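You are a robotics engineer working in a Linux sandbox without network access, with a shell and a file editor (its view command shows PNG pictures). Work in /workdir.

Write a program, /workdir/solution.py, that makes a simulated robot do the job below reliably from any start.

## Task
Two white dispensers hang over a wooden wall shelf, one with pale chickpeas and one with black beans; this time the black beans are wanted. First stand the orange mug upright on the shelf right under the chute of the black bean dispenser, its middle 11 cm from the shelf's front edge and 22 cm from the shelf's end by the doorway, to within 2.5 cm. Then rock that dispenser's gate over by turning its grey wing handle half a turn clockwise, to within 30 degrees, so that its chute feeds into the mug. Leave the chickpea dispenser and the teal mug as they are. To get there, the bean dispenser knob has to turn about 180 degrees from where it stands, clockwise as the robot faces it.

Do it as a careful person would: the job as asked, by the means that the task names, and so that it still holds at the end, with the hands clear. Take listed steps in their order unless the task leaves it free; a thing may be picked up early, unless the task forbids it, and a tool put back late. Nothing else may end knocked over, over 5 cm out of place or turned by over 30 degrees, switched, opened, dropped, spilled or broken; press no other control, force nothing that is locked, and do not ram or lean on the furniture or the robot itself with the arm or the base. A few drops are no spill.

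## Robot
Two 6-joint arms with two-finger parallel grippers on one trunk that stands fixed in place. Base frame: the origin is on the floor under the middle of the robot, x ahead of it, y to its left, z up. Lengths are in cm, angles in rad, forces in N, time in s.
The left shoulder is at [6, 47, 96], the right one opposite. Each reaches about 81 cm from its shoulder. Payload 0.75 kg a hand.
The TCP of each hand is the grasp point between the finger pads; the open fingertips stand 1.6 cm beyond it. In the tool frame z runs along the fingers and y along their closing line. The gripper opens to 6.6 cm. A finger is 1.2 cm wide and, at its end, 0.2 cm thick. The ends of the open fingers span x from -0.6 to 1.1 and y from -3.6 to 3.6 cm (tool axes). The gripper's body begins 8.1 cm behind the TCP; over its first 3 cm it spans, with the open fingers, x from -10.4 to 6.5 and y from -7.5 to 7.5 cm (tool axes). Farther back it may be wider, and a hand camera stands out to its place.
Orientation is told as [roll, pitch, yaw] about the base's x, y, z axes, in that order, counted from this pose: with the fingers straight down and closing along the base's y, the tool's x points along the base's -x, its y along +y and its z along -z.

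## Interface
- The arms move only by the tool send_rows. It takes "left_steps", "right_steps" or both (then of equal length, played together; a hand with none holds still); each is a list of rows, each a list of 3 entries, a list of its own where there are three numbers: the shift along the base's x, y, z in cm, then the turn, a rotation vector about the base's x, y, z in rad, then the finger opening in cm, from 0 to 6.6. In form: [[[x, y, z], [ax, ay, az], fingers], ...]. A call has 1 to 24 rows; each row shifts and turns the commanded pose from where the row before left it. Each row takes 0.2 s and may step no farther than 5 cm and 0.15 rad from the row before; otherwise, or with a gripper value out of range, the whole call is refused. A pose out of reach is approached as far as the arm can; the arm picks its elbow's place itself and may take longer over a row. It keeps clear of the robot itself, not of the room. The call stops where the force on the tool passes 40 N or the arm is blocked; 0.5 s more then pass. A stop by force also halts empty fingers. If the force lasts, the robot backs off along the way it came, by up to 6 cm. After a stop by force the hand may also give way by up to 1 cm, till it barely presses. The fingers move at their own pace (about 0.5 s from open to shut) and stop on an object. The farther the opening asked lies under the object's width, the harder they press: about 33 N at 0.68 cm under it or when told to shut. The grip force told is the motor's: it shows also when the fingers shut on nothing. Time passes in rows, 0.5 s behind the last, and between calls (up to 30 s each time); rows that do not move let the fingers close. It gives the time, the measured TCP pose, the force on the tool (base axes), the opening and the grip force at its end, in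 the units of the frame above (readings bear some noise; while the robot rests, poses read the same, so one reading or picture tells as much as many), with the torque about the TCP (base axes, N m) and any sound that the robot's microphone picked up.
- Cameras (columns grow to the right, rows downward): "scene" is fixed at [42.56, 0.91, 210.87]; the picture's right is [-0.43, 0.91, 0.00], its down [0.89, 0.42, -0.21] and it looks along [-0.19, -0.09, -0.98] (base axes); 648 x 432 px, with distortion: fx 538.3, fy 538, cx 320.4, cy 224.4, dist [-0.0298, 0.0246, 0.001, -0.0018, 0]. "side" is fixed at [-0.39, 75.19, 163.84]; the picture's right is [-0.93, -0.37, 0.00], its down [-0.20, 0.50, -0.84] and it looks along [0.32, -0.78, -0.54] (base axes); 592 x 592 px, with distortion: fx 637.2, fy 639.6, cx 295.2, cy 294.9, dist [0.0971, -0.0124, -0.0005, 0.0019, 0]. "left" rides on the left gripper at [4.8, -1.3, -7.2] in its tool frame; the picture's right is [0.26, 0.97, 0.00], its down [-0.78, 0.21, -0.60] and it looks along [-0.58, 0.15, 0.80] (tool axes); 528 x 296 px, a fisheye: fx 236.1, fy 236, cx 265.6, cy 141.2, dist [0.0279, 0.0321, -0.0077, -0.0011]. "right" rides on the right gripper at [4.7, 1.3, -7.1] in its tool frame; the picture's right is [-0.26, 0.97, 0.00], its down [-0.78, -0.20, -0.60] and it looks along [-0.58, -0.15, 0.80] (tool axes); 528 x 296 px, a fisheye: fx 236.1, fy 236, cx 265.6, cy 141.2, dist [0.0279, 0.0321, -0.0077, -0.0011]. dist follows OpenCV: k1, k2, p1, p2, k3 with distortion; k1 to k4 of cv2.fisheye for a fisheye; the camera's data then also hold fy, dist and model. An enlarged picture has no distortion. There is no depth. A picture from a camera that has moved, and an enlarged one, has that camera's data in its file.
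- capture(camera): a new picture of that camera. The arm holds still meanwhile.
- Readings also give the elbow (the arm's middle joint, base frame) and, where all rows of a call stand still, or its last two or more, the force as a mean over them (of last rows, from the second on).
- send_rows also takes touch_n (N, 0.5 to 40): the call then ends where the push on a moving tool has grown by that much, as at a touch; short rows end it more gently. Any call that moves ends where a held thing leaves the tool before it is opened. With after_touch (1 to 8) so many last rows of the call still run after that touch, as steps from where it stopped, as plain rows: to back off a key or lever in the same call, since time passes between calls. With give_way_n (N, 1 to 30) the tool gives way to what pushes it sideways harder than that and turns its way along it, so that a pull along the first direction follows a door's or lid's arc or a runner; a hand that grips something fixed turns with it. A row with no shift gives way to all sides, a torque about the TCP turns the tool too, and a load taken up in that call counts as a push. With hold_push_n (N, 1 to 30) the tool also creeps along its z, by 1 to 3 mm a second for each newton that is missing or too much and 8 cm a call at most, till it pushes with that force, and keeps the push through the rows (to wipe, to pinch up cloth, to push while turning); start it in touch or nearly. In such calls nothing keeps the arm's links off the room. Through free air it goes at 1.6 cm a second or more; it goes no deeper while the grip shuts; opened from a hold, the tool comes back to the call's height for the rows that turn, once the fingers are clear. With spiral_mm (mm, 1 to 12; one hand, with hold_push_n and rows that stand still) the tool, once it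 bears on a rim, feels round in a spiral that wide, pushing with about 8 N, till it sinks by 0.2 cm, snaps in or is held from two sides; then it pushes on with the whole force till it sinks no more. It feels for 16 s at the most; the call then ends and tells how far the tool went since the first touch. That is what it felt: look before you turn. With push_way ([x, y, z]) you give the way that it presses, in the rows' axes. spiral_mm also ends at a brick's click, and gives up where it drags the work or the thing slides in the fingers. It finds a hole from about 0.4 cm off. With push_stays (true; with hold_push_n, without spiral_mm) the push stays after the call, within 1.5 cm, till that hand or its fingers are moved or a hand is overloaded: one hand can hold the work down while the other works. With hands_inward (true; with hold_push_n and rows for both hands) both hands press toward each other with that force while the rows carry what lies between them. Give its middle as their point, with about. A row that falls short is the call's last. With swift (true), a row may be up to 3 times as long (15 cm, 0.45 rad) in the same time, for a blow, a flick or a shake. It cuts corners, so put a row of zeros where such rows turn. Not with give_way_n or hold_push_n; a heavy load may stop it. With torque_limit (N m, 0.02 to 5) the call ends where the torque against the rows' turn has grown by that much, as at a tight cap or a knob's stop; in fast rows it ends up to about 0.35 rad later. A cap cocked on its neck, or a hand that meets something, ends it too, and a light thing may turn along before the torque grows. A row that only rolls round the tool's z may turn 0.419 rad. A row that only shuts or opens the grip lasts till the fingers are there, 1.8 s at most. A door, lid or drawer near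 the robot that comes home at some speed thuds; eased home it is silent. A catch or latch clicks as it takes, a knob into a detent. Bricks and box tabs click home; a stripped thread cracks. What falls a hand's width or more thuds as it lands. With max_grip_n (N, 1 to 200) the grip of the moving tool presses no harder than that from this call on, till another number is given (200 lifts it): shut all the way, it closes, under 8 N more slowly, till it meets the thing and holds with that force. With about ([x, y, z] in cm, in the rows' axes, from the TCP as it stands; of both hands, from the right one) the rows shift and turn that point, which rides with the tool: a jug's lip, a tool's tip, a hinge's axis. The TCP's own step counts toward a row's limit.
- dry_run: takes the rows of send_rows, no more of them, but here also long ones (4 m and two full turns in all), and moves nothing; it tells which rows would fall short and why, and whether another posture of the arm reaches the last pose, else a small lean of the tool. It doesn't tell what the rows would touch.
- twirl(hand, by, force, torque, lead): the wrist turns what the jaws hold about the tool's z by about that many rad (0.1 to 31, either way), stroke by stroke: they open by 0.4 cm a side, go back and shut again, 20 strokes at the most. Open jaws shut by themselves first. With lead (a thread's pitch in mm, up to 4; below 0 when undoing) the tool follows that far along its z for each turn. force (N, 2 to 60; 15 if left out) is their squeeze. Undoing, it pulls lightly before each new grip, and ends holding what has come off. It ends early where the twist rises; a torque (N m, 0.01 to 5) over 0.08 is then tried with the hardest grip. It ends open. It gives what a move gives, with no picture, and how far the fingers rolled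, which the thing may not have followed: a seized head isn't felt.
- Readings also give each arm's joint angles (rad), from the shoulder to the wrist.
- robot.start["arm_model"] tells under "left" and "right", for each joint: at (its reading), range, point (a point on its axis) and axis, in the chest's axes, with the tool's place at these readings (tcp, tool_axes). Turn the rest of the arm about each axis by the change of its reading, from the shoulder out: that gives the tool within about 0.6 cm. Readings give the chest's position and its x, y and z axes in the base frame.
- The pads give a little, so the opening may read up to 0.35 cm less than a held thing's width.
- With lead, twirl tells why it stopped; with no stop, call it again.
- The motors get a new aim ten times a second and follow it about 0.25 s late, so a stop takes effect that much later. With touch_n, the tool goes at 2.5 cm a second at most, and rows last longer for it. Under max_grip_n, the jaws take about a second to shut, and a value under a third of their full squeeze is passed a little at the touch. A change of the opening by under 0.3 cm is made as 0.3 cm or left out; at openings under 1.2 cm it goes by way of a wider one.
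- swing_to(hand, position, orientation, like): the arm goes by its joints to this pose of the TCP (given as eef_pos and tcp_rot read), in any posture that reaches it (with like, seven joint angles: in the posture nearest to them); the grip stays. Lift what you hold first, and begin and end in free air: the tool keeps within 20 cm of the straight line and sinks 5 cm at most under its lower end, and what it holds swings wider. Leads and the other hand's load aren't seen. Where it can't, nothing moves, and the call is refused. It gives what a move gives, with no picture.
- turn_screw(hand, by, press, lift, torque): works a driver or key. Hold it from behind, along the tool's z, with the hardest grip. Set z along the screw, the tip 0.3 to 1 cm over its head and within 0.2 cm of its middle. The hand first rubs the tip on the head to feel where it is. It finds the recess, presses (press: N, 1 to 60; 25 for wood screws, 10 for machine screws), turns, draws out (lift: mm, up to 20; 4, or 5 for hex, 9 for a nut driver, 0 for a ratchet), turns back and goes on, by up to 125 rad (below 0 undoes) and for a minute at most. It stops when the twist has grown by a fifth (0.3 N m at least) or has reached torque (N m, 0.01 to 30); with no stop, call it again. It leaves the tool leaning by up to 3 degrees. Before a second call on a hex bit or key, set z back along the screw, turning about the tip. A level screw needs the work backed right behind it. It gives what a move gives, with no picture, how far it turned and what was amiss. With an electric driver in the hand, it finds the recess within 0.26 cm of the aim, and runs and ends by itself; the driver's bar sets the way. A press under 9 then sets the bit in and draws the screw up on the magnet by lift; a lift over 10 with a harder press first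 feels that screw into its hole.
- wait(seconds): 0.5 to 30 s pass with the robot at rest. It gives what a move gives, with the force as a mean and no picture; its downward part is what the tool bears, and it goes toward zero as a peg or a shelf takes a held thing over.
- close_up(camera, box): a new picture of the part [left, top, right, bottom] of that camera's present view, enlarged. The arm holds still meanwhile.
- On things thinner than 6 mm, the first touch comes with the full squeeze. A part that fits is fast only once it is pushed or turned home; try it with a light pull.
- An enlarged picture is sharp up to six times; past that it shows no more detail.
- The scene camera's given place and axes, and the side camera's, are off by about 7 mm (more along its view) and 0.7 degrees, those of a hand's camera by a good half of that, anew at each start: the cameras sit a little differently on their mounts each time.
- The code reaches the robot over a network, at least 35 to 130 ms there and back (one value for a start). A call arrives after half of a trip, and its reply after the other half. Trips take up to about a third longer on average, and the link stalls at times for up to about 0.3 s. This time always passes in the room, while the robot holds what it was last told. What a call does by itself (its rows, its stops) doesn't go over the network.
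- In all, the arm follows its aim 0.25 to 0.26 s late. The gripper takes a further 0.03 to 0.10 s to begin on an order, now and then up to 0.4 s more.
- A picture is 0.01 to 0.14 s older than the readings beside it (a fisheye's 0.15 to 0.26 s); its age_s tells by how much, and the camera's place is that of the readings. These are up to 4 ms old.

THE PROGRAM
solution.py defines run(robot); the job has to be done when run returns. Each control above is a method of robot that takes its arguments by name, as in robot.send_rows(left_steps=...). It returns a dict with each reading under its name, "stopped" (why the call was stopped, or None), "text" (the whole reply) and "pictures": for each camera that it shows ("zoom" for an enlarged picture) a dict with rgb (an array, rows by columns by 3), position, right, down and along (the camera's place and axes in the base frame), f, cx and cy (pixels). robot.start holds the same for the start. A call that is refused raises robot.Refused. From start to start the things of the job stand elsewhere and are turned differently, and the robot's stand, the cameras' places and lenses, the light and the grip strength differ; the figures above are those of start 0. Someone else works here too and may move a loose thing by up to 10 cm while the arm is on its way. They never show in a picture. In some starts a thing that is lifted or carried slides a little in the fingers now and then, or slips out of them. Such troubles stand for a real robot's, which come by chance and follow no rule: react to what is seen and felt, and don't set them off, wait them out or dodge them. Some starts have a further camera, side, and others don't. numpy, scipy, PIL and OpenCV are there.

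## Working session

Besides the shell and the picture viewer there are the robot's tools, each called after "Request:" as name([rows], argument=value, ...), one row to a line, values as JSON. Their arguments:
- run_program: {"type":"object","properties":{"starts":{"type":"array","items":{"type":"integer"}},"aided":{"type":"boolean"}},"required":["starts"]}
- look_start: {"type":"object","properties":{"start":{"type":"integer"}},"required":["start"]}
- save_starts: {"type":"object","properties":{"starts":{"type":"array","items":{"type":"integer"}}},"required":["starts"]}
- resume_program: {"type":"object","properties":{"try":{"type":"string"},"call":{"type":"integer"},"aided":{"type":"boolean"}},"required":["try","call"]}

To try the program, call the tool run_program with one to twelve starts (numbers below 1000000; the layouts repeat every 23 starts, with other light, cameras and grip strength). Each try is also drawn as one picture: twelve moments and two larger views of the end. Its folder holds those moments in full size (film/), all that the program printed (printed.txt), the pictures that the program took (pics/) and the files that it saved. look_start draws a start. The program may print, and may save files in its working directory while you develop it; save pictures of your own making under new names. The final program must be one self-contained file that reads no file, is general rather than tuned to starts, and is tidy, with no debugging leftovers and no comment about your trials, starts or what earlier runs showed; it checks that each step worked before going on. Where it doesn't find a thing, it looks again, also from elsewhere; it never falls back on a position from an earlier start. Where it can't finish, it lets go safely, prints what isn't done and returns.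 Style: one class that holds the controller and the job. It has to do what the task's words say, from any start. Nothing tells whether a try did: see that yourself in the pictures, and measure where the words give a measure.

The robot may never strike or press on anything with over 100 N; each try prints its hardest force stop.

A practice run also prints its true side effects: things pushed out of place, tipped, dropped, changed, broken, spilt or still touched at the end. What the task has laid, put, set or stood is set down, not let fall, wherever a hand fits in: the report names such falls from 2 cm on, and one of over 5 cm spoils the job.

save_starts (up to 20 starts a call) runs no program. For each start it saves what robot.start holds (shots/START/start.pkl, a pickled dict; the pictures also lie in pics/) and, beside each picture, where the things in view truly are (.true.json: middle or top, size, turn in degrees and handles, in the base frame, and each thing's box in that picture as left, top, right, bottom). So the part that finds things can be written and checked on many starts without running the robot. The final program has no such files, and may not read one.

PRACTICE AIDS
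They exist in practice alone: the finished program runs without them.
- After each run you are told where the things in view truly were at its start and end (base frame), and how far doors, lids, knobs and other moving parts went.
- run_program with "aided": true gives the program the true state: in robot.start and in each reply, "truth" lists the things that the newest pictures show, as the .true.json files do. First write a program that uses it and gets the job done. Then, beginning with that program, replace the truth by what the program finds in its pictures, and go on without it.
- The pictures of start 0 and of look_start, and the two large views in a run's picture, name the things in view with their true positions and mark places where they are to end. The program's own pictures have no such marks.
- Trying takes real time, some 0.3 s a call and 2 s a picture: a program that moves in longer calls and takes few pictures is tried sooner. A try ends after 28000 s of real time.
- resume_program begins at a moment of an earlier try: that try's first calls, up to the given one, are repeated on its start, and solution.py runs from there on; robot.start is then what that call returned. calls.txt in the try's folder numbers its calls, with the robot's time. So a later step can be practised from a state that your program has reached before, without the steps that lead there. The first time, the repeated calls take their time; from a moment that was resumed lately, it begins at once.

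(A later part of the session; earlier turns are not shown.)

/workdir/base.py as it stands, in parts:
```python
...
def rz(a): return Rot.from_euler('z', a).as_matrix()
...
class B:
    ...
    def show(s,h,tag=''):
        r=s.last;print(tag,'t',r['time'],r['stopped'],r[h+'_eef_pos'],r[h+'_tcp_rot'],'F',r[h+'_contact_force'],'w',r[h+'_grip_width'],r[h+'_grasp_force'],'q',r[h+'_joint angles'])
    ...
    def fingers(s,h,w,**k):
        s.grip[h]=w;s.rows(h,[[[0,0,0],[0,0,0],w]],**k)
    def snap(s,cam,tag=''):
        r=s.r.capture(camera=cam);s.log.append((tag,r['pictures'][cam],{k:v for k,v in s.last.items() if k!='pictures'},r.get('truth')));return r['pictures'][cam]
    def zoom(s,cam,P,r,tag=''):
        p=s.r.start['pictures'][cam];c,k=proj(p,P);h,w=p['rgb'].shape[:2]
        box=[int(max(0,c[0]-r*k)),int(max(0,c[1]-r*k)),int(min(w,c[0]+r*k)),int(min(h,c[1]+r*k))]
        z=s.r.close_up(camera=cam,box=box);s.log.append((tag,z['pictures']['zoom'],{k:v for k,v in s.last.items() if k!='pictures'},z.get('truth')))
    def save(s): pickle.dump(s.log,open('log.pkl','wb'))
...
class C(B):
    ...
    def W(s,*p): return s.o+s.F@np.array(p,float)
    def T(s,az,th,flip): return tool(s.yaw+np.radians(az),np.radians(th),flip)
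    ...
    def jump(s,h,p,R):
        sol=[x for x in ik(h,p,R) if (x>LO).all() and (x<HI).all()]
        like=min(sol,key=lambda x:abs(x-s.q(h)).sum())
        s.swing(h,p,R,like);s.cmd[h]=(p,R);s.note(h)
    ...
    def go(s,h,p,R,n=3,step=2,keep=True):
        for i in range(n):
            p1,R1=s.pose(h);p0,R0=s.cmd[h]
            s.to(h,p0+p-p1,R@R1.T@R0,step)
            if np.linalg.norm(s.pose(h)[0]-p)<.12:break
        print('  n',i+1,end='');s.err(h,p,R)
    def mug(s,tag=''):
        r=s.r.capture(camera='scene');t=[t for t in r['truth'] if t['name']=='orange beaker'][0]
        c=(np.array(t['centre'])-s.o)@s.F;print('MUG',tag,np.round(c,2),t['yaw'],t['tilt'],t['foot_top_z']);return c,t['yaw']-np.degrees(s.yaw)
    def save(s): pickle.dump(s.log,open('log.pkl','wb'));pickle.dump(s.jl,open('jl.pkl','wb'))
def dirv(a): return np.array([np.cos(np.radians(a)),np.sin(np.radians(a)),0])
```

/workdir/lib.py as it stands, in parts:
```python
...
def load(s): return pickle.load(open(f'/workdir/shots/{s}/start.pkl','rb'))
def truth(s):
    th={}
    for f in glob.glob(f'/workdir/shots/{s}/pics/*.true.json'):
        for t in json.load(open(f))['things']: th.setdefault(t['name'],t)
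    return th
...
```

```bash
cd /workdir; cat plan0.py; cat wire.py; cat e3.py; cat vlog.py vpics.py
```

```text
import numpy as np,sys,time
from lib import frame,truth
from base import rz,ry,DOWN,tool
LO=np.array([-3.05,-1.81,.035,-3.05,-1.83,-3.05]);HI=np.array([3.05,1.22,3.1,3.05,2.19,3.05])
def ik(sg,p,R):
    S=np.array([6,-47*sg,96.]);W=p-20*R[...,2]-S
    a=np.arctan2(W[...,1],W[...,0]);r=np.hypot(W[...,0],W[...,1]);D=np.hypot(r,W[...,2])
    L1,L2=30.594,30.0;e=np.arctan2(W[...,2],r)
    up=e+np.arccos(np.clip((L1*L1+D*D-L2*L2)/(2*L1*D),-1,1));fo=e-np.arccos(np.clip((L2*L2+D*D-L1*L1)/(2*L2*D),-1,1))
    q1=np.pi/2-up-0.1964;q3=-fo-q1+np.pi/2
    ca,sa,cf,sf=np.cos(a),np.sin(a),np.cos(fo),np.sin(fo)
    A=np.stack([np.stack([ca*cf,sa*cf,sf],-1),np.stack([-sa,ca,0*a],-1),np.stack([-ca*sf,-sa*sf,cf],-1)],-2)
    M=A@R@(ry(-np.pi/2)@DOWN).T
    q5=np.arccos(np.clip(M[...,0,0],-1,1));q4=np.arctan2(M[...,1,0],-M[...,2,0]);q6=np.arctan2(M[...,0,1],M[...,0,2])
    el=S+L1*np.stack([ca*np.cos(up),sa*np.cos(up),np.sin(up)],-1)
    return np.stack([a*sg,q1,q3,sg*q4,q5,sg*q6],-1),D,el,W+S
def grid(x,y,z): return np.array(np.meshgrid(x,y,z)).reshape(3,-1).T
def handpts(w):
    P=[grid([-.35,.85],[-w/2-.2,w/2+.2],[1.6]),grid([-1.5,1.8],[-w/2-1.7,w/2+1.7],[-2]),grid([-2.9,0,2.9],[-w/2-2.9,w/2+2.9],[-5.6]),
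       grid([-1.8,1.8],np.linspace(-7.8,7.8,7),[-8]),grid([-2.8,2.8],np.linspace(-7.8,7.8,7),[-10.4]),
       grid([-6.3],[-2.1,2.1],[-11.5]),grid([-10.3],[-2.1,0,2.1],[-9.9]),grid([-11.4],[-2.1,2.1],[-12.5]),grid([-7.2],[-2.1,2.1],[-14.5])]
    S=np.vstack(P);S=np.c_[S,np.zeros(len(S))]
    return np.vstack([S,[[0,0,-13,3.6],[0,0,-16.5,4],[0,0,-20,4]]])
def sbox(p,c,h):
    d=np.abs(p-c)-h;return np.linalg.norm(np.maximum(d,0),axis=-1)+np.minimum(d.max(-1),0)
def scyl(p,c,r,z0,z1):
    a=np.hypot(p[...,0]-c[0],p[...,1]-c[1])-r;b=np.abs(p[...,2]-(z0+z1)/2)-(z1-z0)/2
    return np.hypot(np.maximum(a,0),np.maximum(b,0))+np.minimum(np.maximum(a,b),0)
def room(p,teal):
    f=p.copy();f[...,1]=np.where(p[...,1]>15,p[...,1]-30,p[...,1])
    d=[sbox(p,[-1,14,-1],[10,36,1]),9-p[...,0],sbox(f,[2,0,20.5],[6.4,3.4,2.9])-.6,scyl(f,[0,0],1.9,14,18),sbox(f,[-6.5,0,20.5],[1.5,.6,2.7]),sbox(f,[-5.4,0,20.5],[.4,2,2]),scyl(f,[0,0],6.3,26,45),sbox(f,[8,0,32],[.7,6,14.5]),
       scyl(p,teal,4.4,0,8.5),scyl(p,np.array(teal)+[2.2,-6.1],1.9,1.5,7.5)]
    return np.min(d,0)
def dirv(a): return np.stack([np.cos(a),np.sin(a),0*a],-1)
AZ=np.radians(np.arange(-120,121,15))
def options(o,F,teal,kinds,spots,yaw0):
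    # rows: spot, yaw index(-1 any), az index, kind, arm
    out={}
    for kind,(name,th,fl,rad,z,arg) in enumerate(kinds):
        R=np.array([tool(a,np.radians(th),fl) for a in AZ])
        if name=='rim': off=(rad*dirv(AZ+arg*np.pi/2))[None]
        else: off=np.repeat((rad*dirv(yaw0+np.radians(15)*np.arange(24)))[:,None],len(AZ),1)
        P=np.c_[spots,np.full(len(spots),z)][:,None,None]+off[None]
        for sg in (1,-1):
            H=np.vstack([handpts(3),[5.3,1.4*sg,-8.7,1.3]])
            c=np.full(P.shape[:-1],9.);Rb=np.broadcast_to(R,P.shape[:-1]+(3,3))
            for d in (0*R[...,2],0*R[...,2]+[0,0,1.],-4*R[...,2]):
                q,D,el,W=ik(sg,o+(P+d)@F.T,F@Rb)
                ok=(D<59.6)&(q>LO+.12).all(-1)&(q<HI-.12).all(-1)&(q[...,4]>.12)
                c[~ok]=-9
                m=c>0
                pts=(P+d)[m][:,None]+np.einsum('nij,kj->nki',Rb[m],H[:,:3])
                c[m]=np.minimum(c[m],(room(pts,teal)-H[:,3]).min(-1))
            c=np.broadcast_to(c,(len(spots),24,len(AZ))).copy()
            yaw=yaw0+np.radians(15)*np.arange(24)[:,None]
            w=lambda x:np.degrees(np.abs((x+np.pi)%(2*np.pi)-np.pi))
            if name=='rim': c[:,w(yaw-AZ-arg*np.pi/2)<40]=-9
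            else: c[:,(w(yaw+np.pi-AZ)>arg[1]+1)|(w(yaw+np.pi-AZ)<arg[0]-1)]=-9
            out[kind,sg]=(c,np.sign(q[...,5]))
    return out
def plan(o,F,mug,teal,kinds,yaw0=np.pi/2,depth=3):
    spots=np.array([mug,[0,0]]+[[u,v] for u in (-6.5,-2) for v in (-4,0,4,8,12,16)],float)
    O=options(o,F,teal,kinds,spots,yaw0);n=len(spots)
    val=np.full((n,24),-9.);val[0,0]=9;how={(0,0):[]};res=[]
    for d in range(depth):
        nv=val.copy();nh=dict(how)
        for (kind,sg),(c,s6) in O.items():
            for k in range(24):
                a=np.arange(len(AZ));y=(a+k)%24
                cc=c[:,y,a];m=np.minimum(cc,val[:,y]);i,j=np.unravel_index(m.argmax(),m.shape)
                if m[i,j]<=0: continue
                t=np.minimum(cc,m[i,j])-.002*np.abs(a-j)
                for ii,jj in zip(*np.nonzero(t>nv[:,y]+.01)):
                    if ii==0: continue
                    nv[ii,y[jj]]=t[ii,jj];nh[ii,y[jj]]=how[i,y[j]]+[f"{'R' if sg>0 else 'L'}{kinds[kind][0]}{kinds[kind][1]}/{kinds[kind][5] if kinds[kind][0]=='rim' else (k*15+90-120*-1-180+180)%360-180} {j*15-120}>{jj*15-120}@{spots[ii].tolist()}"]
        val,how=nv,nh;y=val[1].argmax();res.append((round(val[1,y],1),how.get((1,y))))
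    return res
if __name__=='__main__':
    rim=[('rim',45,1,4.2,8.3,1),('rim',45,1,4.2,8.3,-1)]
    sets={'rim':rim,'rim+inplane':rim+[('h',50,1,7.6,5.6,(0,30))],'handle':[('h',55,1,7.7,5,(0,105)),('h',68,0,7.7,4.9,(0,105))],'all':rim+[('h',55,1,7.7,5,(0,105)),('h',68,0,7.7,4.9,(0,105))]}
    for s in range(23):
        o,F=frame(s);t=truth(s);g=lambda n:((np.array(t[n]['centre'])-o)@F)[:2] if n in t else np.array([0.2,{11:22,15:33,12:36,16:24}[s]])
        line=f'{s} {np.round(g("orange beaker"),1)}'
        for k,v in sets.items():
            r=plan(o,F,g('orange beaker'),g('teal beaker'),v);line+=f' | {k} {[float(x[0]) for x in r]}'
        print(line,flush=True)
from lib import *
def box(u0,u1,v0,v1,z0,z1):
    L=[]
    for a in (0,1):
        for b in (0,1):
            L.append(np.linspace([u0,(v0,v1)[a],(z0,z1)[b]],[u1,(v0,v1)[a],(z0,z1)[b]],20))
            L.append(np.linspace([(u0,u1)[a],v0,(z0,z1)[b]],[(u0,u1)[a],v1,(z0,z1)[b]],20))
            L.append(np.linspace([(u0,u1)[a],(v0,v1)[b],z0],[(u0,u1)[a],(v0,v1)[b],z1],20))
    return L
t=np.linspace(0,2*np.pi,50)
def cz(u,v,z,r): return [np.c_[u+r*np.cos(t),v+r*np.sin(t),z+0*t]]
def cu(u,v,z,r): return [np.c_[u+0*t,v+r*np.cos(t),z+r*np.sin(t)]]
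def model():
    L=[]
    for v in (0,30):
        L+=box(-5,7.5,v-4,v+4,17,24)+cu(-5,v,20.5,2.4)+cu(-5.9,v,20.5,2.4)+box(-8.1,-5.9,v-.55,v+.55,17.9,23.1)+cz(0,v,14,1.9)
        L+=box(7.5,9,v-6,v+6,17,50)+cz(0.5,v,29,6)+cz(0.5,v,45,6)
    L+=box(-11,7,-22,50,-2,0)
    return L
def draw(p,o,R,L,off=(0,0),sc=1,g=0.7):
    im=(255*(p['rgb'][:,:,::-1]/255.)**g).astype(np.uint8)
    im=cv2.resize(im,None,fx=sc,fy=sc,interpolation=cv2.INTER_CUBIC)
    for l in L:
        q=(proj(p,o+l@R.T)+off+.5)*sc-.5
        cv2.polylines(im,[np.round(np.clip(q,-5000,5000)*8).astype(np.int32)],False,(0,255,0),1,cv2.LINE_AA,3)
    return im
def run(robot):
    b=C(robot)
    try: job(b)
    finally: b.save()
def knob(b):
    return [t.get('now') for t in b.last.get('truth',[]) if t['name']=='bean dispenser knob']
def job(b):
    h='right';robot=b.r
    b.jump(h,b.W(-18,0,20.5),b.T(0,90,1));b.snap(h,'far');b.show(h)
    b.go(h,b.W(-12,0,20.5),b.T(0,90,1));b.snap(h,'near')
    b.go(h,b.W(-9,0,20.5),b.T(0,90,1));b.snap(h,'nearer')
    b.go(h,b.W(-18,0,20.5),b.T(0,90,1),n=1)
    b.jump(h,b.W(-18,0,20.5),b.T(0,90,0));b.snap(h,'far');b.show(h)
    b.go(h,b.W(-12,0,20.5),b.T(0,90,0));b.snap(h,'near')
    fl=0 if b.q(h)[6]<0 else 1
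    b.go(h,b.W(-12,0,20.5),b.T(0,90,0),n=1)
    if fl: b.go(h,b.W(-18,0,20.5),b.T(0,90,0),n=1);b.jump(h,b.W(-18,0,20.5),b.T(0,90,1))
    b.go(h,b.W(-8,0,20.5),b.T(0,90,fl));b.snap(h,'at')
    b.fingers(h,0,max_grip_n=15);b.show(h);b.snap(h,'shut')
    for i in range(6):
        b.rel(h,[0,0,0],b.F[:,0]*np.pi/6);b.show(h);print(b.last[h+'_torque'],[l for l in b.last['text'].split('\n') if 'sound' in l or 'hear' in l])
        if i in (2,5): b.snap(h,'turn');print([t.get('now') for t in b.log[-1][3] if t['name']=='bean dispenser knob'])
    b.fingers(h,6.6)
    b.rel(h,-5*b.F[:,0]);b.snap(h,'end');b.zoom('side',b.W(0,0,10),16)
import sys
from wire import *
d=sys.argv[1];L=pickle.load(open(d+'/log.pkl','rb'));cols=int(sys.argv[2]) if len(sys.argv)>2 else 3
H=[];Z=[]
for tag,p,r,t in L:
    im=(255*(p['rgb'][:,:,::-1]/255.)**.75).astype(np.uint8)
    cv2.putText(im,tag,(5,20),0,.7,(0,255,255),2)
    (H if im.shape[0]==296 else Z).append(im)
W=528*cols
rows=[]
for i in range(0,len(H),cols):
    r=H[i:i+cols];r+=[H[0]*0]*(cols-len(r));rows.append(np.hstack(r))
n=cols+1;w=W//n
for i in range(0,len(Z),n):
    r=[cv2.resize(z,(w,w*z.shape[0]//z.shape[1]),interpolation=cv2.INTER_AREA) for z in Z[i:i+n]]
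    hh=max(x.shape[0] for x in r);c=np.zeros((hh,W,3),np.uint8)
    for j,x in enumerate(r): c[:x.shape[0],j*w:j*w+w]=x
    rows.append(c)
cv2.imwrite('v/a.png',np.vstack(rows))
import sys,glob,cv2,numpy as np,os
d=sys.argv[1];pat=sys.argv[2].split(',');cols=int(sys.argv[3]) if len(sys.argv)>3 else 3
fs=[f for f in sorted(glob.glob(d+'/pics/*.png')) if any(p in os.path.basename(f) for p in pat) and not os.path.basename(f).startswith('000')]
if len(sys.argv)>4: a,b=map(int,sys.argv[4].split(':'));fs=fs[a:b]
ims=[]
for f in fs:
    im=cv2.imread(f);im=(255*(im/255.)**.75).astype(np.uint8);sc=min(528/im.shape[1],(296 if im.shape[0]==296 else 360)/im.shape[0])
    im=cv2.resize(im,None,fx=sc,fy=sc,interpolation=cv2.INTER_AREA);cv2.putText(im,os.path.basename(f)[:-4],(5,20),0,.6,(0,255,255),2);ims.append(im)
rows=[]
for i in range(0,len(ims),cols):
    r=ims[i:i+cols];c=np.zeros((max(x.shape[0] for x in r),528*cols,3),np.uint8)
    for j,x in enumerate(r): c[:x.shape[0],j*528:j*528+x.shape[1]]=x
    rows.append(c)
cv2.imwrite('v/a.png',np.vstack(rows))
```

View /workdir/start0/pics/000_scene.png

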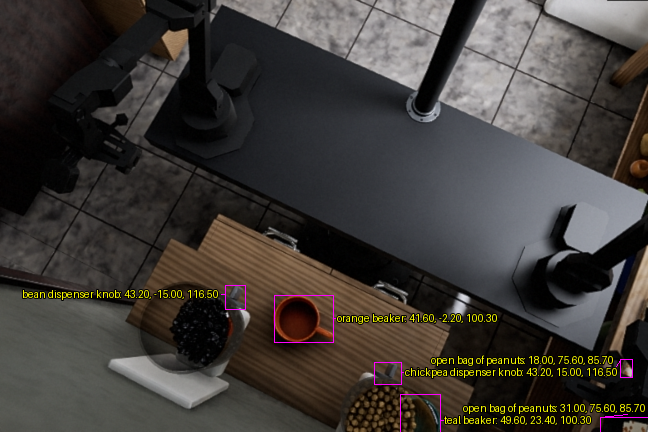

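View /workdir/start0/pics/000_side.png

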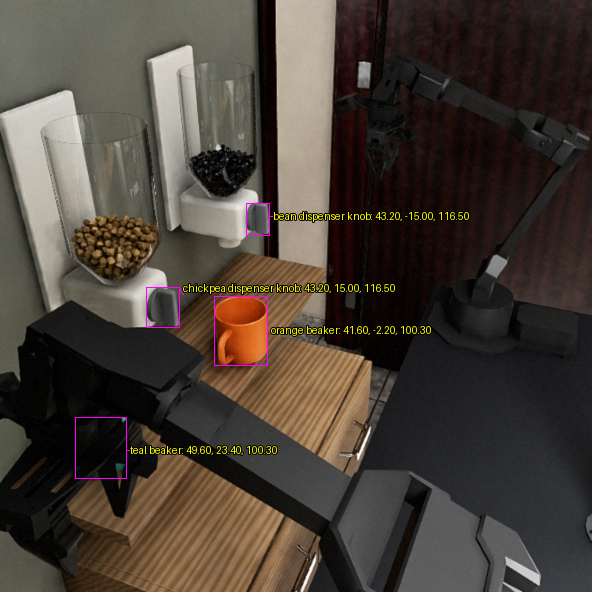

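```bash
cd /workdir; python vlog.py runs/009_start9 3; cat sheet.py; python -c "
from lib import *
import pprint
pprint.pprint(truth(0),width=200,compact=True)
d=load(0);print(d.keys());print({k:(v if k!='rgb' else v.shape) for k,v in d['pictures']['left'].items()})"
```

```text
import pickle,numpy as np,cv2,sys
def sheet(cam,starts,cols,w,out):
    ims=[]
    for s in starts:
        st=pickle.load(open(f'shots/{s}/start.pkl','rb'))
        if cam not in st['pictures']: continue
        im=st['pictures'][cam]['rgb'][:,:,::-1].copy()
        h=int(w*0.7)
        sc=min(w/im.shape[1],h/im.shape[0])
        im=cv2.resize(im,None,fx=sc,fy=sc,interpolation=cv2.INTER_AREA)
        c=np.zeros((h,w,3),np.uint8);c[:im.shape[0],:im.shape[1]]=im
        cv2.putText(c,str(s),(5,20),0,0.7,(0,255,255),2)
        ims.append(c)
    while len(ims)%cols: ims.append(ims[0]*0)
    cv2.imwrite(out,np.vstack([np.hstack(ims[i:i+cols]) for i in range(0,len(ims),cols)]))
if __name__=='__main__':
    sheet('scene',range(0,20),4,480,'v/scene_a.png')
    sheet('scene',range(20,40),4,480,'v/scene_b.png')
    sheet('side',range(0,20),5,384,'v/side_a.png')
{'bean dispenser knob': {'axis': [1.0, 0.0, 0.0],
                         'box': [246, 203, 269, 235],
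                         'centre': [43.2, -15.0, 116.5],
                         'handles': [[42.2, -15.0, 116.5]],
                         'moves': 'turns',
                         'name': 'bean dispenser knob',
                         'now': 0.0,
                         'pivot': [44.4, -15.0, 116.5],
                         'shut_open': [0.0, 360.0]},
 'chickpea dispenser knob': {'axis': [1.0, 0.0, 0.0],
                             'box': [146, 287, 179, 327],
                             'centre': [43.2, 15.0, 116.5],
                             'handles': [[42.2, 15.0, 116.5]],
                             'moves': 'turns',
                             'name': 'chickpea dispenser knob',
                             'now': 0.0,
                             'pivot': [44.4, 15.0, 116.5],
                             'shut_open': [0.0, 360.0]},
 'dispenser shelf': {'name': 'dispenser shelf', 'size': [68.0, 16.2], 'top': [47.4, -1.0, 96.0], 'yaw': 90.0},
 'open bag of peanuts': {'centre': [31.0, 75.6, 85.7], 'foot_top_z': [84.0, 87.3], 'name': 'open bag of peanuts', 'size': [10.0, 17.0, 3.4], 'tilt': 0, 'yaw': 0.0},
 'orange beaker': {'box': [214, 296, 267, 365],
                   'centre': [41.6, -2.2, 100.3],
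                   'foot_top_z': [96.0, 104.5],
                   'handles': [[41.6, 3.4, 100.8]],
                   'name': 'orange beaker',
                   'size': [12.7, 8.8, 8.5],
                   'tilt': 0,
                   'yaw': 90.0},
 'teal beaker': {'box': [75, 417, 126, 478],
                 'centre': [49.6, 23.4, 100.3],
                 'foot_top_z': [96.0, 104.5],
                 'handles': [[51.6, 18.1, 100.8]],
                 'name': 'teal beaker',
                 'size': [12.7, 8.8, 8.5],
                 'tilt': 0,
                 'yaw': -70.0}}
dict_keys(['stopped', 'text', 'time', 'left_eef_pos', 'left_tcp_rot', 'left_contact_force', 'left_torque', 'left_grip_width', 'left_grasp_force', 'left_joint angles', 'left_elbow', 'right_eef_pos', 'right_tcp_rot', 'right_contact_force', 'right_torque', 'right_grip_width', 'right_grasp_force', 'right_joint angles', 'right_elbow', 'chest position', 'chest axes', 'pictures', 'arm_model'])
{'position': array([ 25.26,  45.7 , 122.99]), 'right': array([-0.2582,  0.9661,  0.0042]), 'down': array([0.7799, 0.2059, 0.5911]), 'along': array([ 0.5702,  0.1559, -0.8066]), 'f': 236.1, 'cx': 265.6, 'cy': 141.2, 'fy': 236.0, 'dist': array([ 0.0279,  0.0321, -0.0077, -0.0011]), 'model': 'fisheye', 'age_s': 0.207, 'rgb': (296, 528, 3)}
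```

View /workdir/v/a.png

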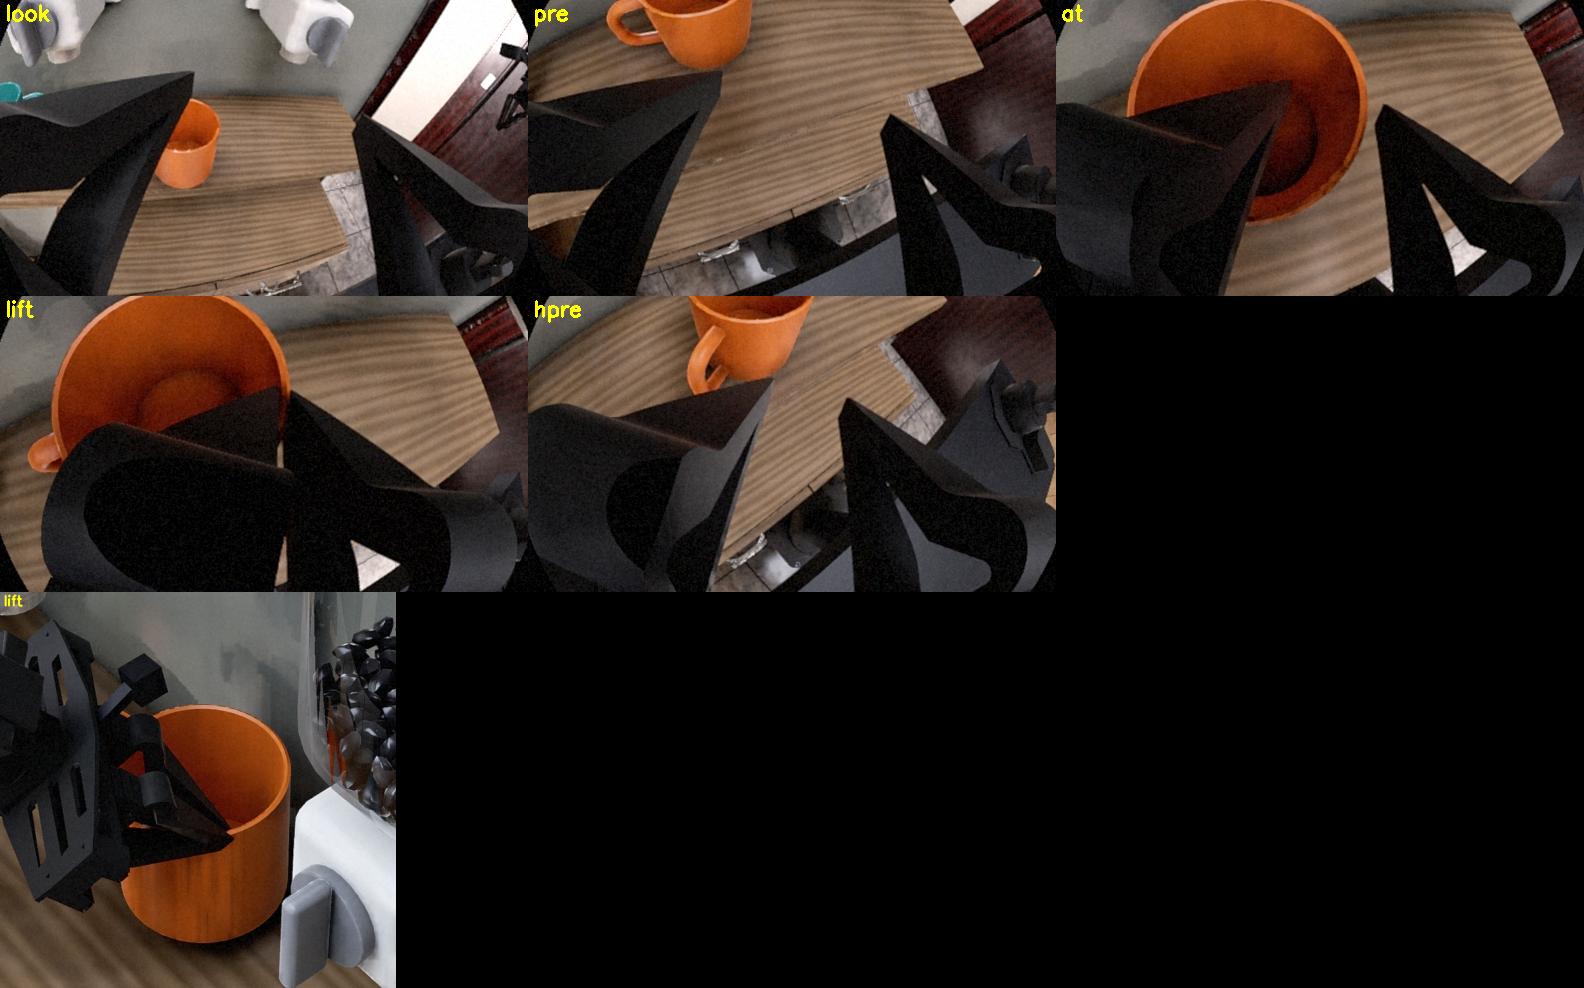

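```bash
cd /workdir; cat > e4.py <<'EOF'
def run(robot):
    b=C(robot)
    try: job(b)
    finally: b.save()
def pinch(b,h,skew,th,fl,z,rad,w,turn,dest,short=0.3,first=False):
    print('=== pinch',skew,th,fl,z,rad)
    b.fingers(h,w)
    for i in range(3):
        c,yaw=b.mug('before');az=yaw+180+skew;az=(az+180)%360-180
        R=b.T(az,th,fl);P=b.W(*(np.r_[c[:2],z]+rad*dirv(yaw)))-short*R[:,2]
        if i==0: b.jump(h,P-9*R[:,2],R)
        b.go(h,P-5*R[:,2],R,n=2)
        c2,_=b.mug('again')
        if np.linalg.norm(c2-c)<.2:break
    b.snap(h,'pre%d'%skew)
    b.go(h,P-2*R[:,2],R,n=2);b.go(h,P,R,n=2);b.snap(h,'at');b.mug('at')
    b.fingers(h,0);b.show(h);b.mug('shut')
    b.go(h,P+[0,0,1.8],R,n=2);b.mug('lift');b.snap(h,'lift');b.zoom('side',b.W(c[0],c[1],4),12,'lift')
    c0=b.W(c[0],c[1],0);c1=b.W(*dest,0);T=rz(np.radians(turn))
    P1=c1+T@(P-c0);R1=T@R
    b.go(h,P1+[0,0,1.8],R1,n=2);b.mug('carried');b.show(h)
    b.go(h,P1+[0,0,-.3],R1,n=2);b.mug('down')
    b.fingers(h,w);b.mug('open')
    b.go(h,P1-7*R1[:,2],R1,n=1);b.mug('away')
def job(b):
    h='left'
    pinch(b,h,75,72,0,4.8,7.7,3.0,15,(-5,15))
    pinch(b,h,45,55,1,5,7.7,3.2,20,(-4,15))
    pinch(b,h,0,50,1,5.6,7.6,3.5,15,(-3,15))
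EOF
cat base.py e4.py > solution.py
```

```text
(no output)
```

Request:
run_program(starts=[9], aided=true)

```text
start 9: the program ran to its end; ended at 59 s after 92 calls; force stops 4, the hardest at 49 N; side effects: spilled 4 ml or g; chickpea dispenser knob was changed; chickpea dispenser knob is still touched; something was spilt; picture: runs/011_start9/film.png
truly, at the start (base frame, cm): orange beaker middle [42.3, 12.3, 100.3], turned 90.0 degrees; dispenser shelf top [47.4, 9.0, 96.0], turned 90.0 degrees; bean dispenser knob middle [43.2, -5.0, 116.5], turned to 0.0 degrees (shut 0.0, open 360.0); chickpea dispenser knob middle [43.2, 25.0, 116.5], turned to 0.0 degrees (shut 0.0, open 360.0); teal beaker middle [49.6, 37.1, 100.3], turned -70.0 degrees
truly, at the end (base frame, cm): orange beaker middle [42.6, 9.8, 100.3], turned 93.0 degrees; dispenser shelf top [47.4, 9.0, 96.0], turned 90.0 degrees; bean dispenser knob middle [43.2, -5.0, 116.5], turned to 0.0 degrees (shut 0.0, open 360.0); chickpea dispenser knob middle [43.2, 25.0, 116.5], turned to 17.4 degrees (shut 0.0, open 360.0); teal beaker middle [51.2, 36.9, 100.3], turned -69.0 degrees; top left odds drawer middle [35.7, 23.5, 65.6], slid to 0.0 (shut 0.0, open 18.8)
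truly, parts that move: bean dispenser knob turns from 0 (shut) to 360 (open) degrees: 0 at the start, 0 to 0 on the way, 0 at the end; chickpea dispenser knob turns from 0 (shut) to 360 (open) degrees: 0 at the start, 0 to 17.4 on the way, 17.4 at the end; top left odds drawer slides from 0 (shut) to 188 (open) mm: 0 at the start, 0 to 0 on the way, 0 at the end; top right odds drawer slides from 0 (shut) to 188 (open) mm: 0 at the start, 0 to 0 on the way, 0 at the end
-6.4 16.9  4.3] 81.0 0 [96.0, 104.5]
MUG open [-6.8 16.3  4.3] 85.0 0 [96.0, 104.5]
  n 1   err [ 5.3  -2.12 -1.73] [ 0.5 -1.5 -6.2] F [13.2, -5.1, -0.5]
MUG away [-6.8 16.4  4.3] 87.0 1 [95.9, 104.7]
=== pinch 0 50 1 5.6 7.6
MUG before [-6.9 16.3  4.3] 87.0 2 [95.8, 104.8]
   err [-0.79 -0.86 -4.95] [6.4 6.4 1.6] F [8.1, -0.3, 2.2]
STOP stopped in row 2 (left hand): the force on the tool passed its limit at 49 N (the readings are from after the stop); the commanded pose is now the measured one
  n 2   err [ 0.21  1.35 -2.43] [3.1 1.6 0.2] F [-0.5, 0.2, -1.0]
MUG again [-6.7 15.   4.3] 92.0 0 [96.0, 104.5]
MUG before [-6.7 15.   4.3] 92.0 0 [96.0, 104.5]
  n 2   err [ 0.54  0.57 -2.28] [1.9 3.1 1. ] F [19.9, 9.1, -27.5]
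MUG again [-6.7 15.   4.3] 92.0 0 [96.0, 104.5]
STOP stopped in row 1 (left hand): the force on the tool passed its limit at 46 N (the readings are from after the stop); the commanded pose is now the measured one
  n 2   err [ 0.56  0.99 -0.28] [0.5 1.1 2.3] F [-2.4, 0.5, -1.8]
STOP stopped in row 2 (left hand): the arm was blocked (hand on something outside); the commanded pose is now the measured one
  n 2   err [0.7  1.65 0.47] [-0.   0.1  2.5] F [-6.0, 14.4, 0.4]
MUG at [-6.7 15.   4.3] 92.0 0 [96.0, 104.5]
 t 50.0 None [43.14, 19.47, 102.26] [0.002, 0.873, 1.651] F [-8.8, 15.4, -0.8] w 0.0 25.5 q [0.328, 0.126, 0.0, 1.782, 0.949, 1.051, 1.555]
MUG shut [-6.7 15.   4.3] 92.0 0 [96.0, 104.5]
STOP stopped in row 2 (left hand): the arm was blocked (hand on something outside); the commanded pose is now the measured one
  n 2   err [ 0.81  1.9  -1.35] [1.2 1.3 2.8] F [-23.3, 23.0, -17.6]
MUG lift [-6.7 15.   4.3] 92.0 0 [96.0, 104.5]
STOP stopped in row 2 (left hand): the arm was blocked (hand on something outside); the commanded pose is now the measured one
  n 2   err [ 1.99  2.58 -1.55] [1.  1.4 2.6] F [17.2, 17.0, -4.9]
MUG carried [-6.7 15.   4.3] 92.0 0 [96.0, 104.5]
 t 54.4 None [46.1, 20.07, 102.04] [0.028, 0.848, 1.934] F [17.2, 17.0, -4.9] w 0.0 25.7 q [0.346, 0.11, 0.0, 1.798, 0.899, 0.85, 1.78]
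STOP stopped in row 2 (left hand): the force on the tool passed its limit at 40 N (the readings are from after the stop); the commanded pose is now the measured one
  n 2   err [0.24 0.31 0.22] [ 0.1 -0.5  0.4] F [4.9, -3.9, 3.9]
MUG down [-6.7 15.   4.3] 92.0 0 [96.0, 104.5]
MUG open [-6.8 14.8  4.3] 93.0 0 [96.0, 104.5]
  n 1   err [ 0.13 -0.67 -2.81] [ 1.7  3.3 -0.7] F [21.0, -10.8, -13.7]
MUG away [-6.8 14.8  4.3] 93.0 0 [96.0, 104.5]
```

```bash
cd /workdir; head -50 runs/011_start9/printed.txt | cut -c1-220; python vlog.py runs/011_start9 3
```

```text
=== pinch 75 72 0 4.8 7.7
MUG before [-7.1 17.3  4.3] 90.0 0 [96.0, 104.5]
   err [0.1  0.2  0.05] [-0.   0.2  0.8] F [-0.9, -1.7, 6.2]
  n 2   err [-0.03 -0.14 -0.08] [ 0.1  0.  -0.5] F [-7.3, 8.5, -1.7]
MUG again [-7.1 17.3  4.3] 90.0 0 [96.0, 104.5]
  n 2   err [ 0.09 -0.06 -0.29] [0.1 0.3 0.2] F [-3.5, 7.1, 0.1]
  n 2   err [ 0.13 -0.02  0.11] [-0.3 -0.2 -0. ] F [-7.5, 6.1, 0.6]
MUG at [-7.  17.3  4.3] 88.0 0 [96.0, 104.5]
 t 10.2 None [42.19, 20.07, 100.98] [-0.016, -1.26, -0.248] F [-7.0, 5.9, -0.3] w 0.0 25.6 q [0.888, -0.028, 0.0, 2.286, -2.0, 0.658, 2.318]
MUG shut [-6.9 17.4  4.3] 87.0 0 [96.0, 104.5]
  n 2   err [ 0.06 -0.19  0.01] [0.1 0.1 0.1] F [1.2, 0.2, -9.2]
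MUG lift [-6.9 17.4  4.3] 87.0 0 [96.0, 104.5]
  n 2   err [-0.2  -0.08 -0.04] [-0.1 -0.1  0.5] F [-5.7, 11.6, -0.5]
MUG carried [-6.7 17.3  4.3] 84.0 0 [96.0, 104.5]
 t 13.8 None [41.92, 17.36, 102.65] [-0.005, -1.258, 0.014] F [-5.7, 11.6, -0.5] w 0.0 25.8 q [1.054, 0.106, 0.0, 2.04, -1.564, 0.981, 2.065]
  n 2   err [ 0.02 -0.09 -0.06] [ 0.  -0.  -0.1] F [-0.6, -3.3, 4.5]
MUG down [-6.7 17.3  4.3] 84.0 0 [96.0, 104.5]
MUG open [-6.6 17.   4.3] 83.0 0 [96.0, 104.5]
  n 1   err [ 0.32 -0.44 -0.98] [ 1.1  0.6 -0.1] F [7.4, -12.2, -3.2]
MUG away [-6.6 17.   4.3] 83.0 0 [96.0, 104.5]
=== pinch 45 55 1 5 7.7
MUG before [-6.6 17.   4.3] 83.0 0 [96.0, 104.5]
   err [ 0.13 -0.15 -1.09] [ 1.   1.4 -0.5] F [12.6, -4.3, 2.9]
  n 2   err [-0.02 -0.01 -0.11] [-0.2  0.1  0.3] F [-9.8, 6.1, -1.5]
MUG again [-6.6 17.   4.3] 83.0 0 [96.0, 104.5]
  n 1   err [ 0.01  0.06 -0.04] [ 0.1  0.  -0.3] F [-10.3, 6.6, -0.5]
  n 1   err [-0.01 -0.09 -0.05] [-0.1  0.1  0. ] F [-10.5, 7.3, -0.2]
MUG at [-6.4 16.9  4.3] 81.0 0 [96.0, 104.5]
 t 28.1 None [43.61, 19.68, 101.12] [-0.005, 0.96, 2.227] F [-9.5, 6.5, -1.4] w 0.0 25.3 q [0.482, -0.052, 0.0, 2.096, 1.105, 0.389, 1.81]
MUG shut [-6.4 16.9  4.3] 81.0 0 [96.0, 104.5]
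  n 2   err [ 0.   -0.08  0.22] [ 0.2  0.1 -0.1] F [-0.2, -1.7, -9.2]
MUG lift [-6.4 16.9  4.3] 81.0 0 [96.0, 104.5]
  n 2   err [0.34 0.87 0.42] [ 0.6 -0.5 -6.3] F [3.4, -0.4, -2.7]
MUG carried [-6.4 16.9  4.3] 81.0 0 [96.0, 104.5]
 t 32.0 None [43.8, 18.5, 103.39] [-0.024, 0.96, 2.454] F [3.4, -0.4, -2.7] w 0.0 25.3 q [0.641, -0.089, 0.0, 2.056, 0.073, 0.215, 3.04]
  n 2   err [0.45 0.76 2.78] [ 0.3 -1.7 -6.4] F [8.0, -2.6, 2.7]
MUG down [-6.4 16.9  4.3] 81.0 0 [96.0, 104.5]
MUG open [-6.8 16.3  4.3] 85.0 0 [96.0, 104.5]
  n 1   err [ 5.3  -2.12 -1.73] [ 0.5 -1.5 -6.2] F [13.2, -5.1, -0.5]
MUG away [-6.8 16.4  4.3] 87.0 1 [95.9, 104.7]
=== pinch 0 50 1 5.6 7.6
MUG before [-6.9 16.3  4.3] 87.0 2 [95.8, 104.8]
   err [-0.79 -0.86 -4.95] [6.4 6.4 1.6] F [8.1, -0.3, 2.2]
STOP stopped in row 2 (left hand): the force on the tool passed its limit at 49 N (the readings are from after the stop); the commanded pose is now the measured one
  n 2   err [ 0.21  1.35 -2.43] [3.1 1.6 0.2] F [-0.5, 0.2, -1.0]
MUG again [-6.7 15.   4.3] 92.0 0 [96.0, 104.5]
MUG before [-6.7 15.   4.3] 92.0 0 [96.0, 104.5]
  n 2   err [ 0.54  0.57 -2.28] [1.9 3.1 1. ] F [19.9, 9.1, -27.5]
MUG again [-6.7 15.   4.3] 92.0 0 [96.0, 104.5]
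STOP stopped in row 1 (left hand): the force on the tool passed its limit at 46 N (the readings are from after the stop); the commanded pose is now the measured one
```

View /workdir/v/a.png

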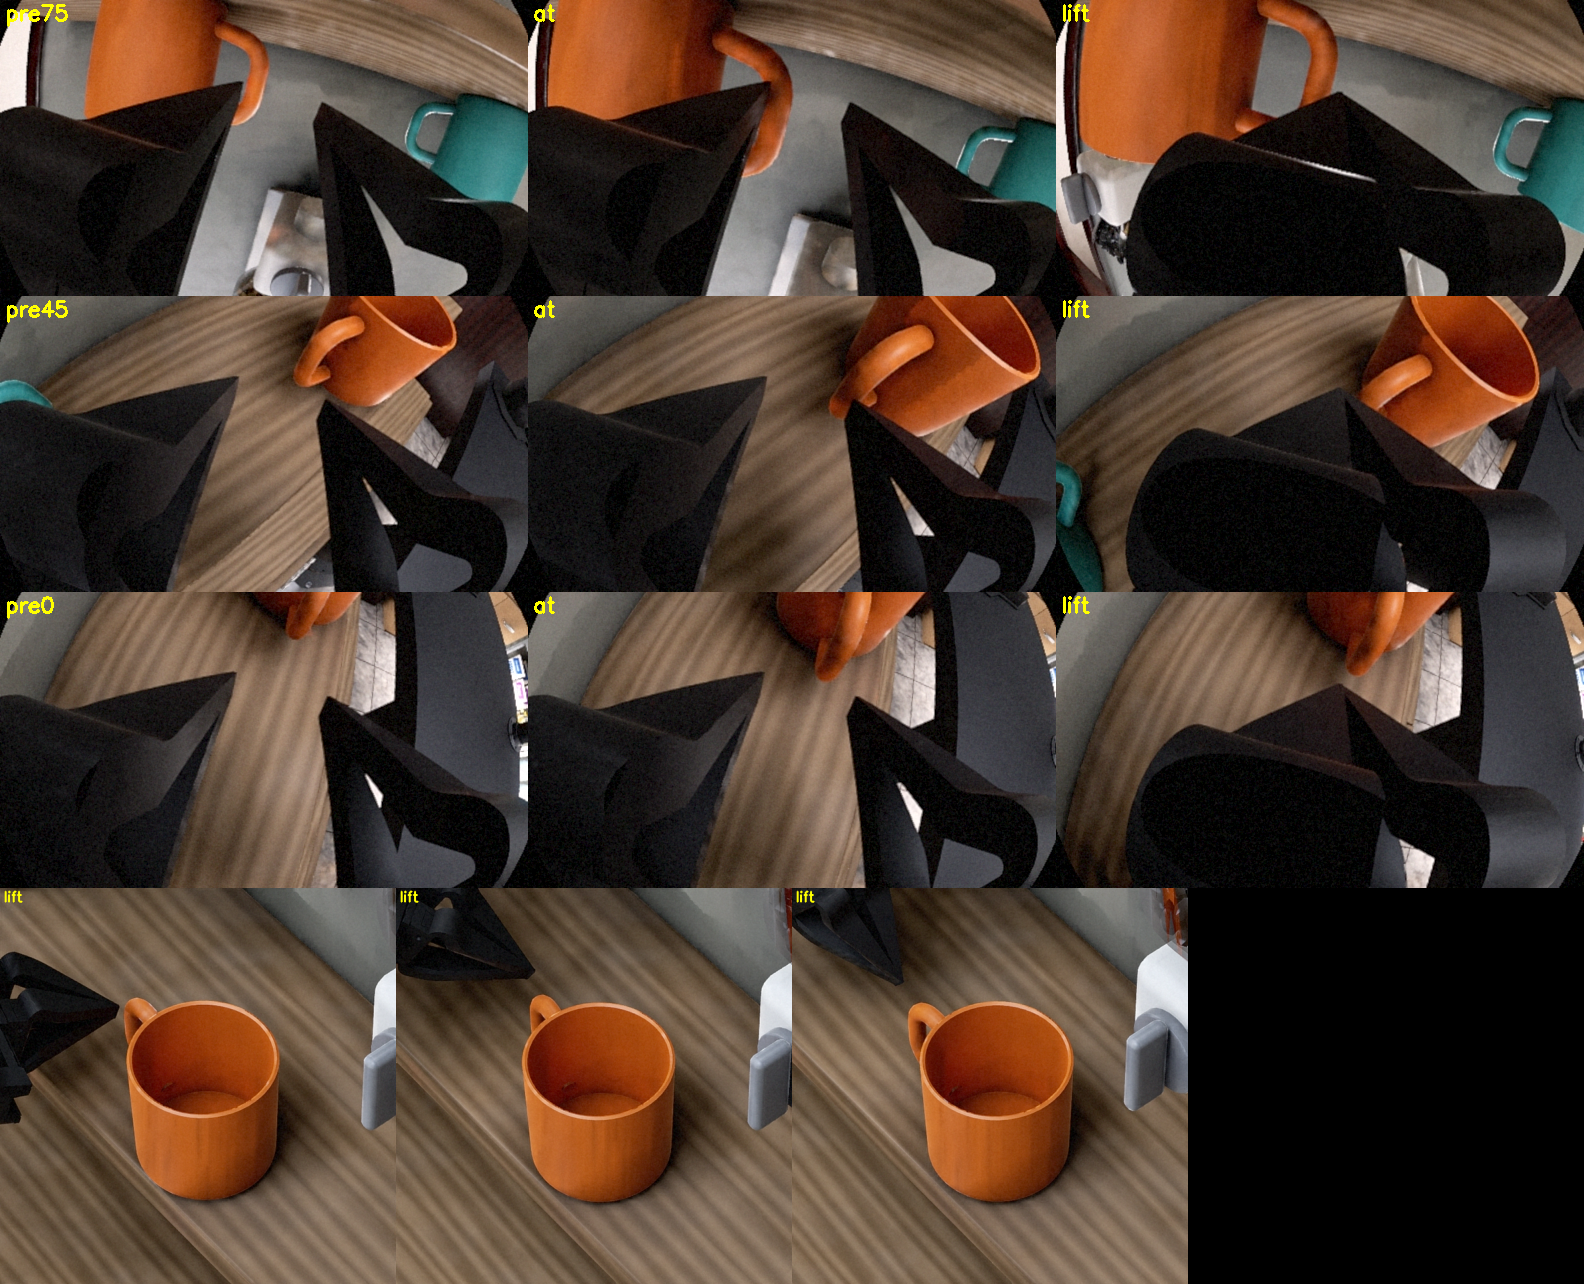

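```bash
cd /workdir; python vlog.py runs/010_start8 3
```

```text
(no output)
```

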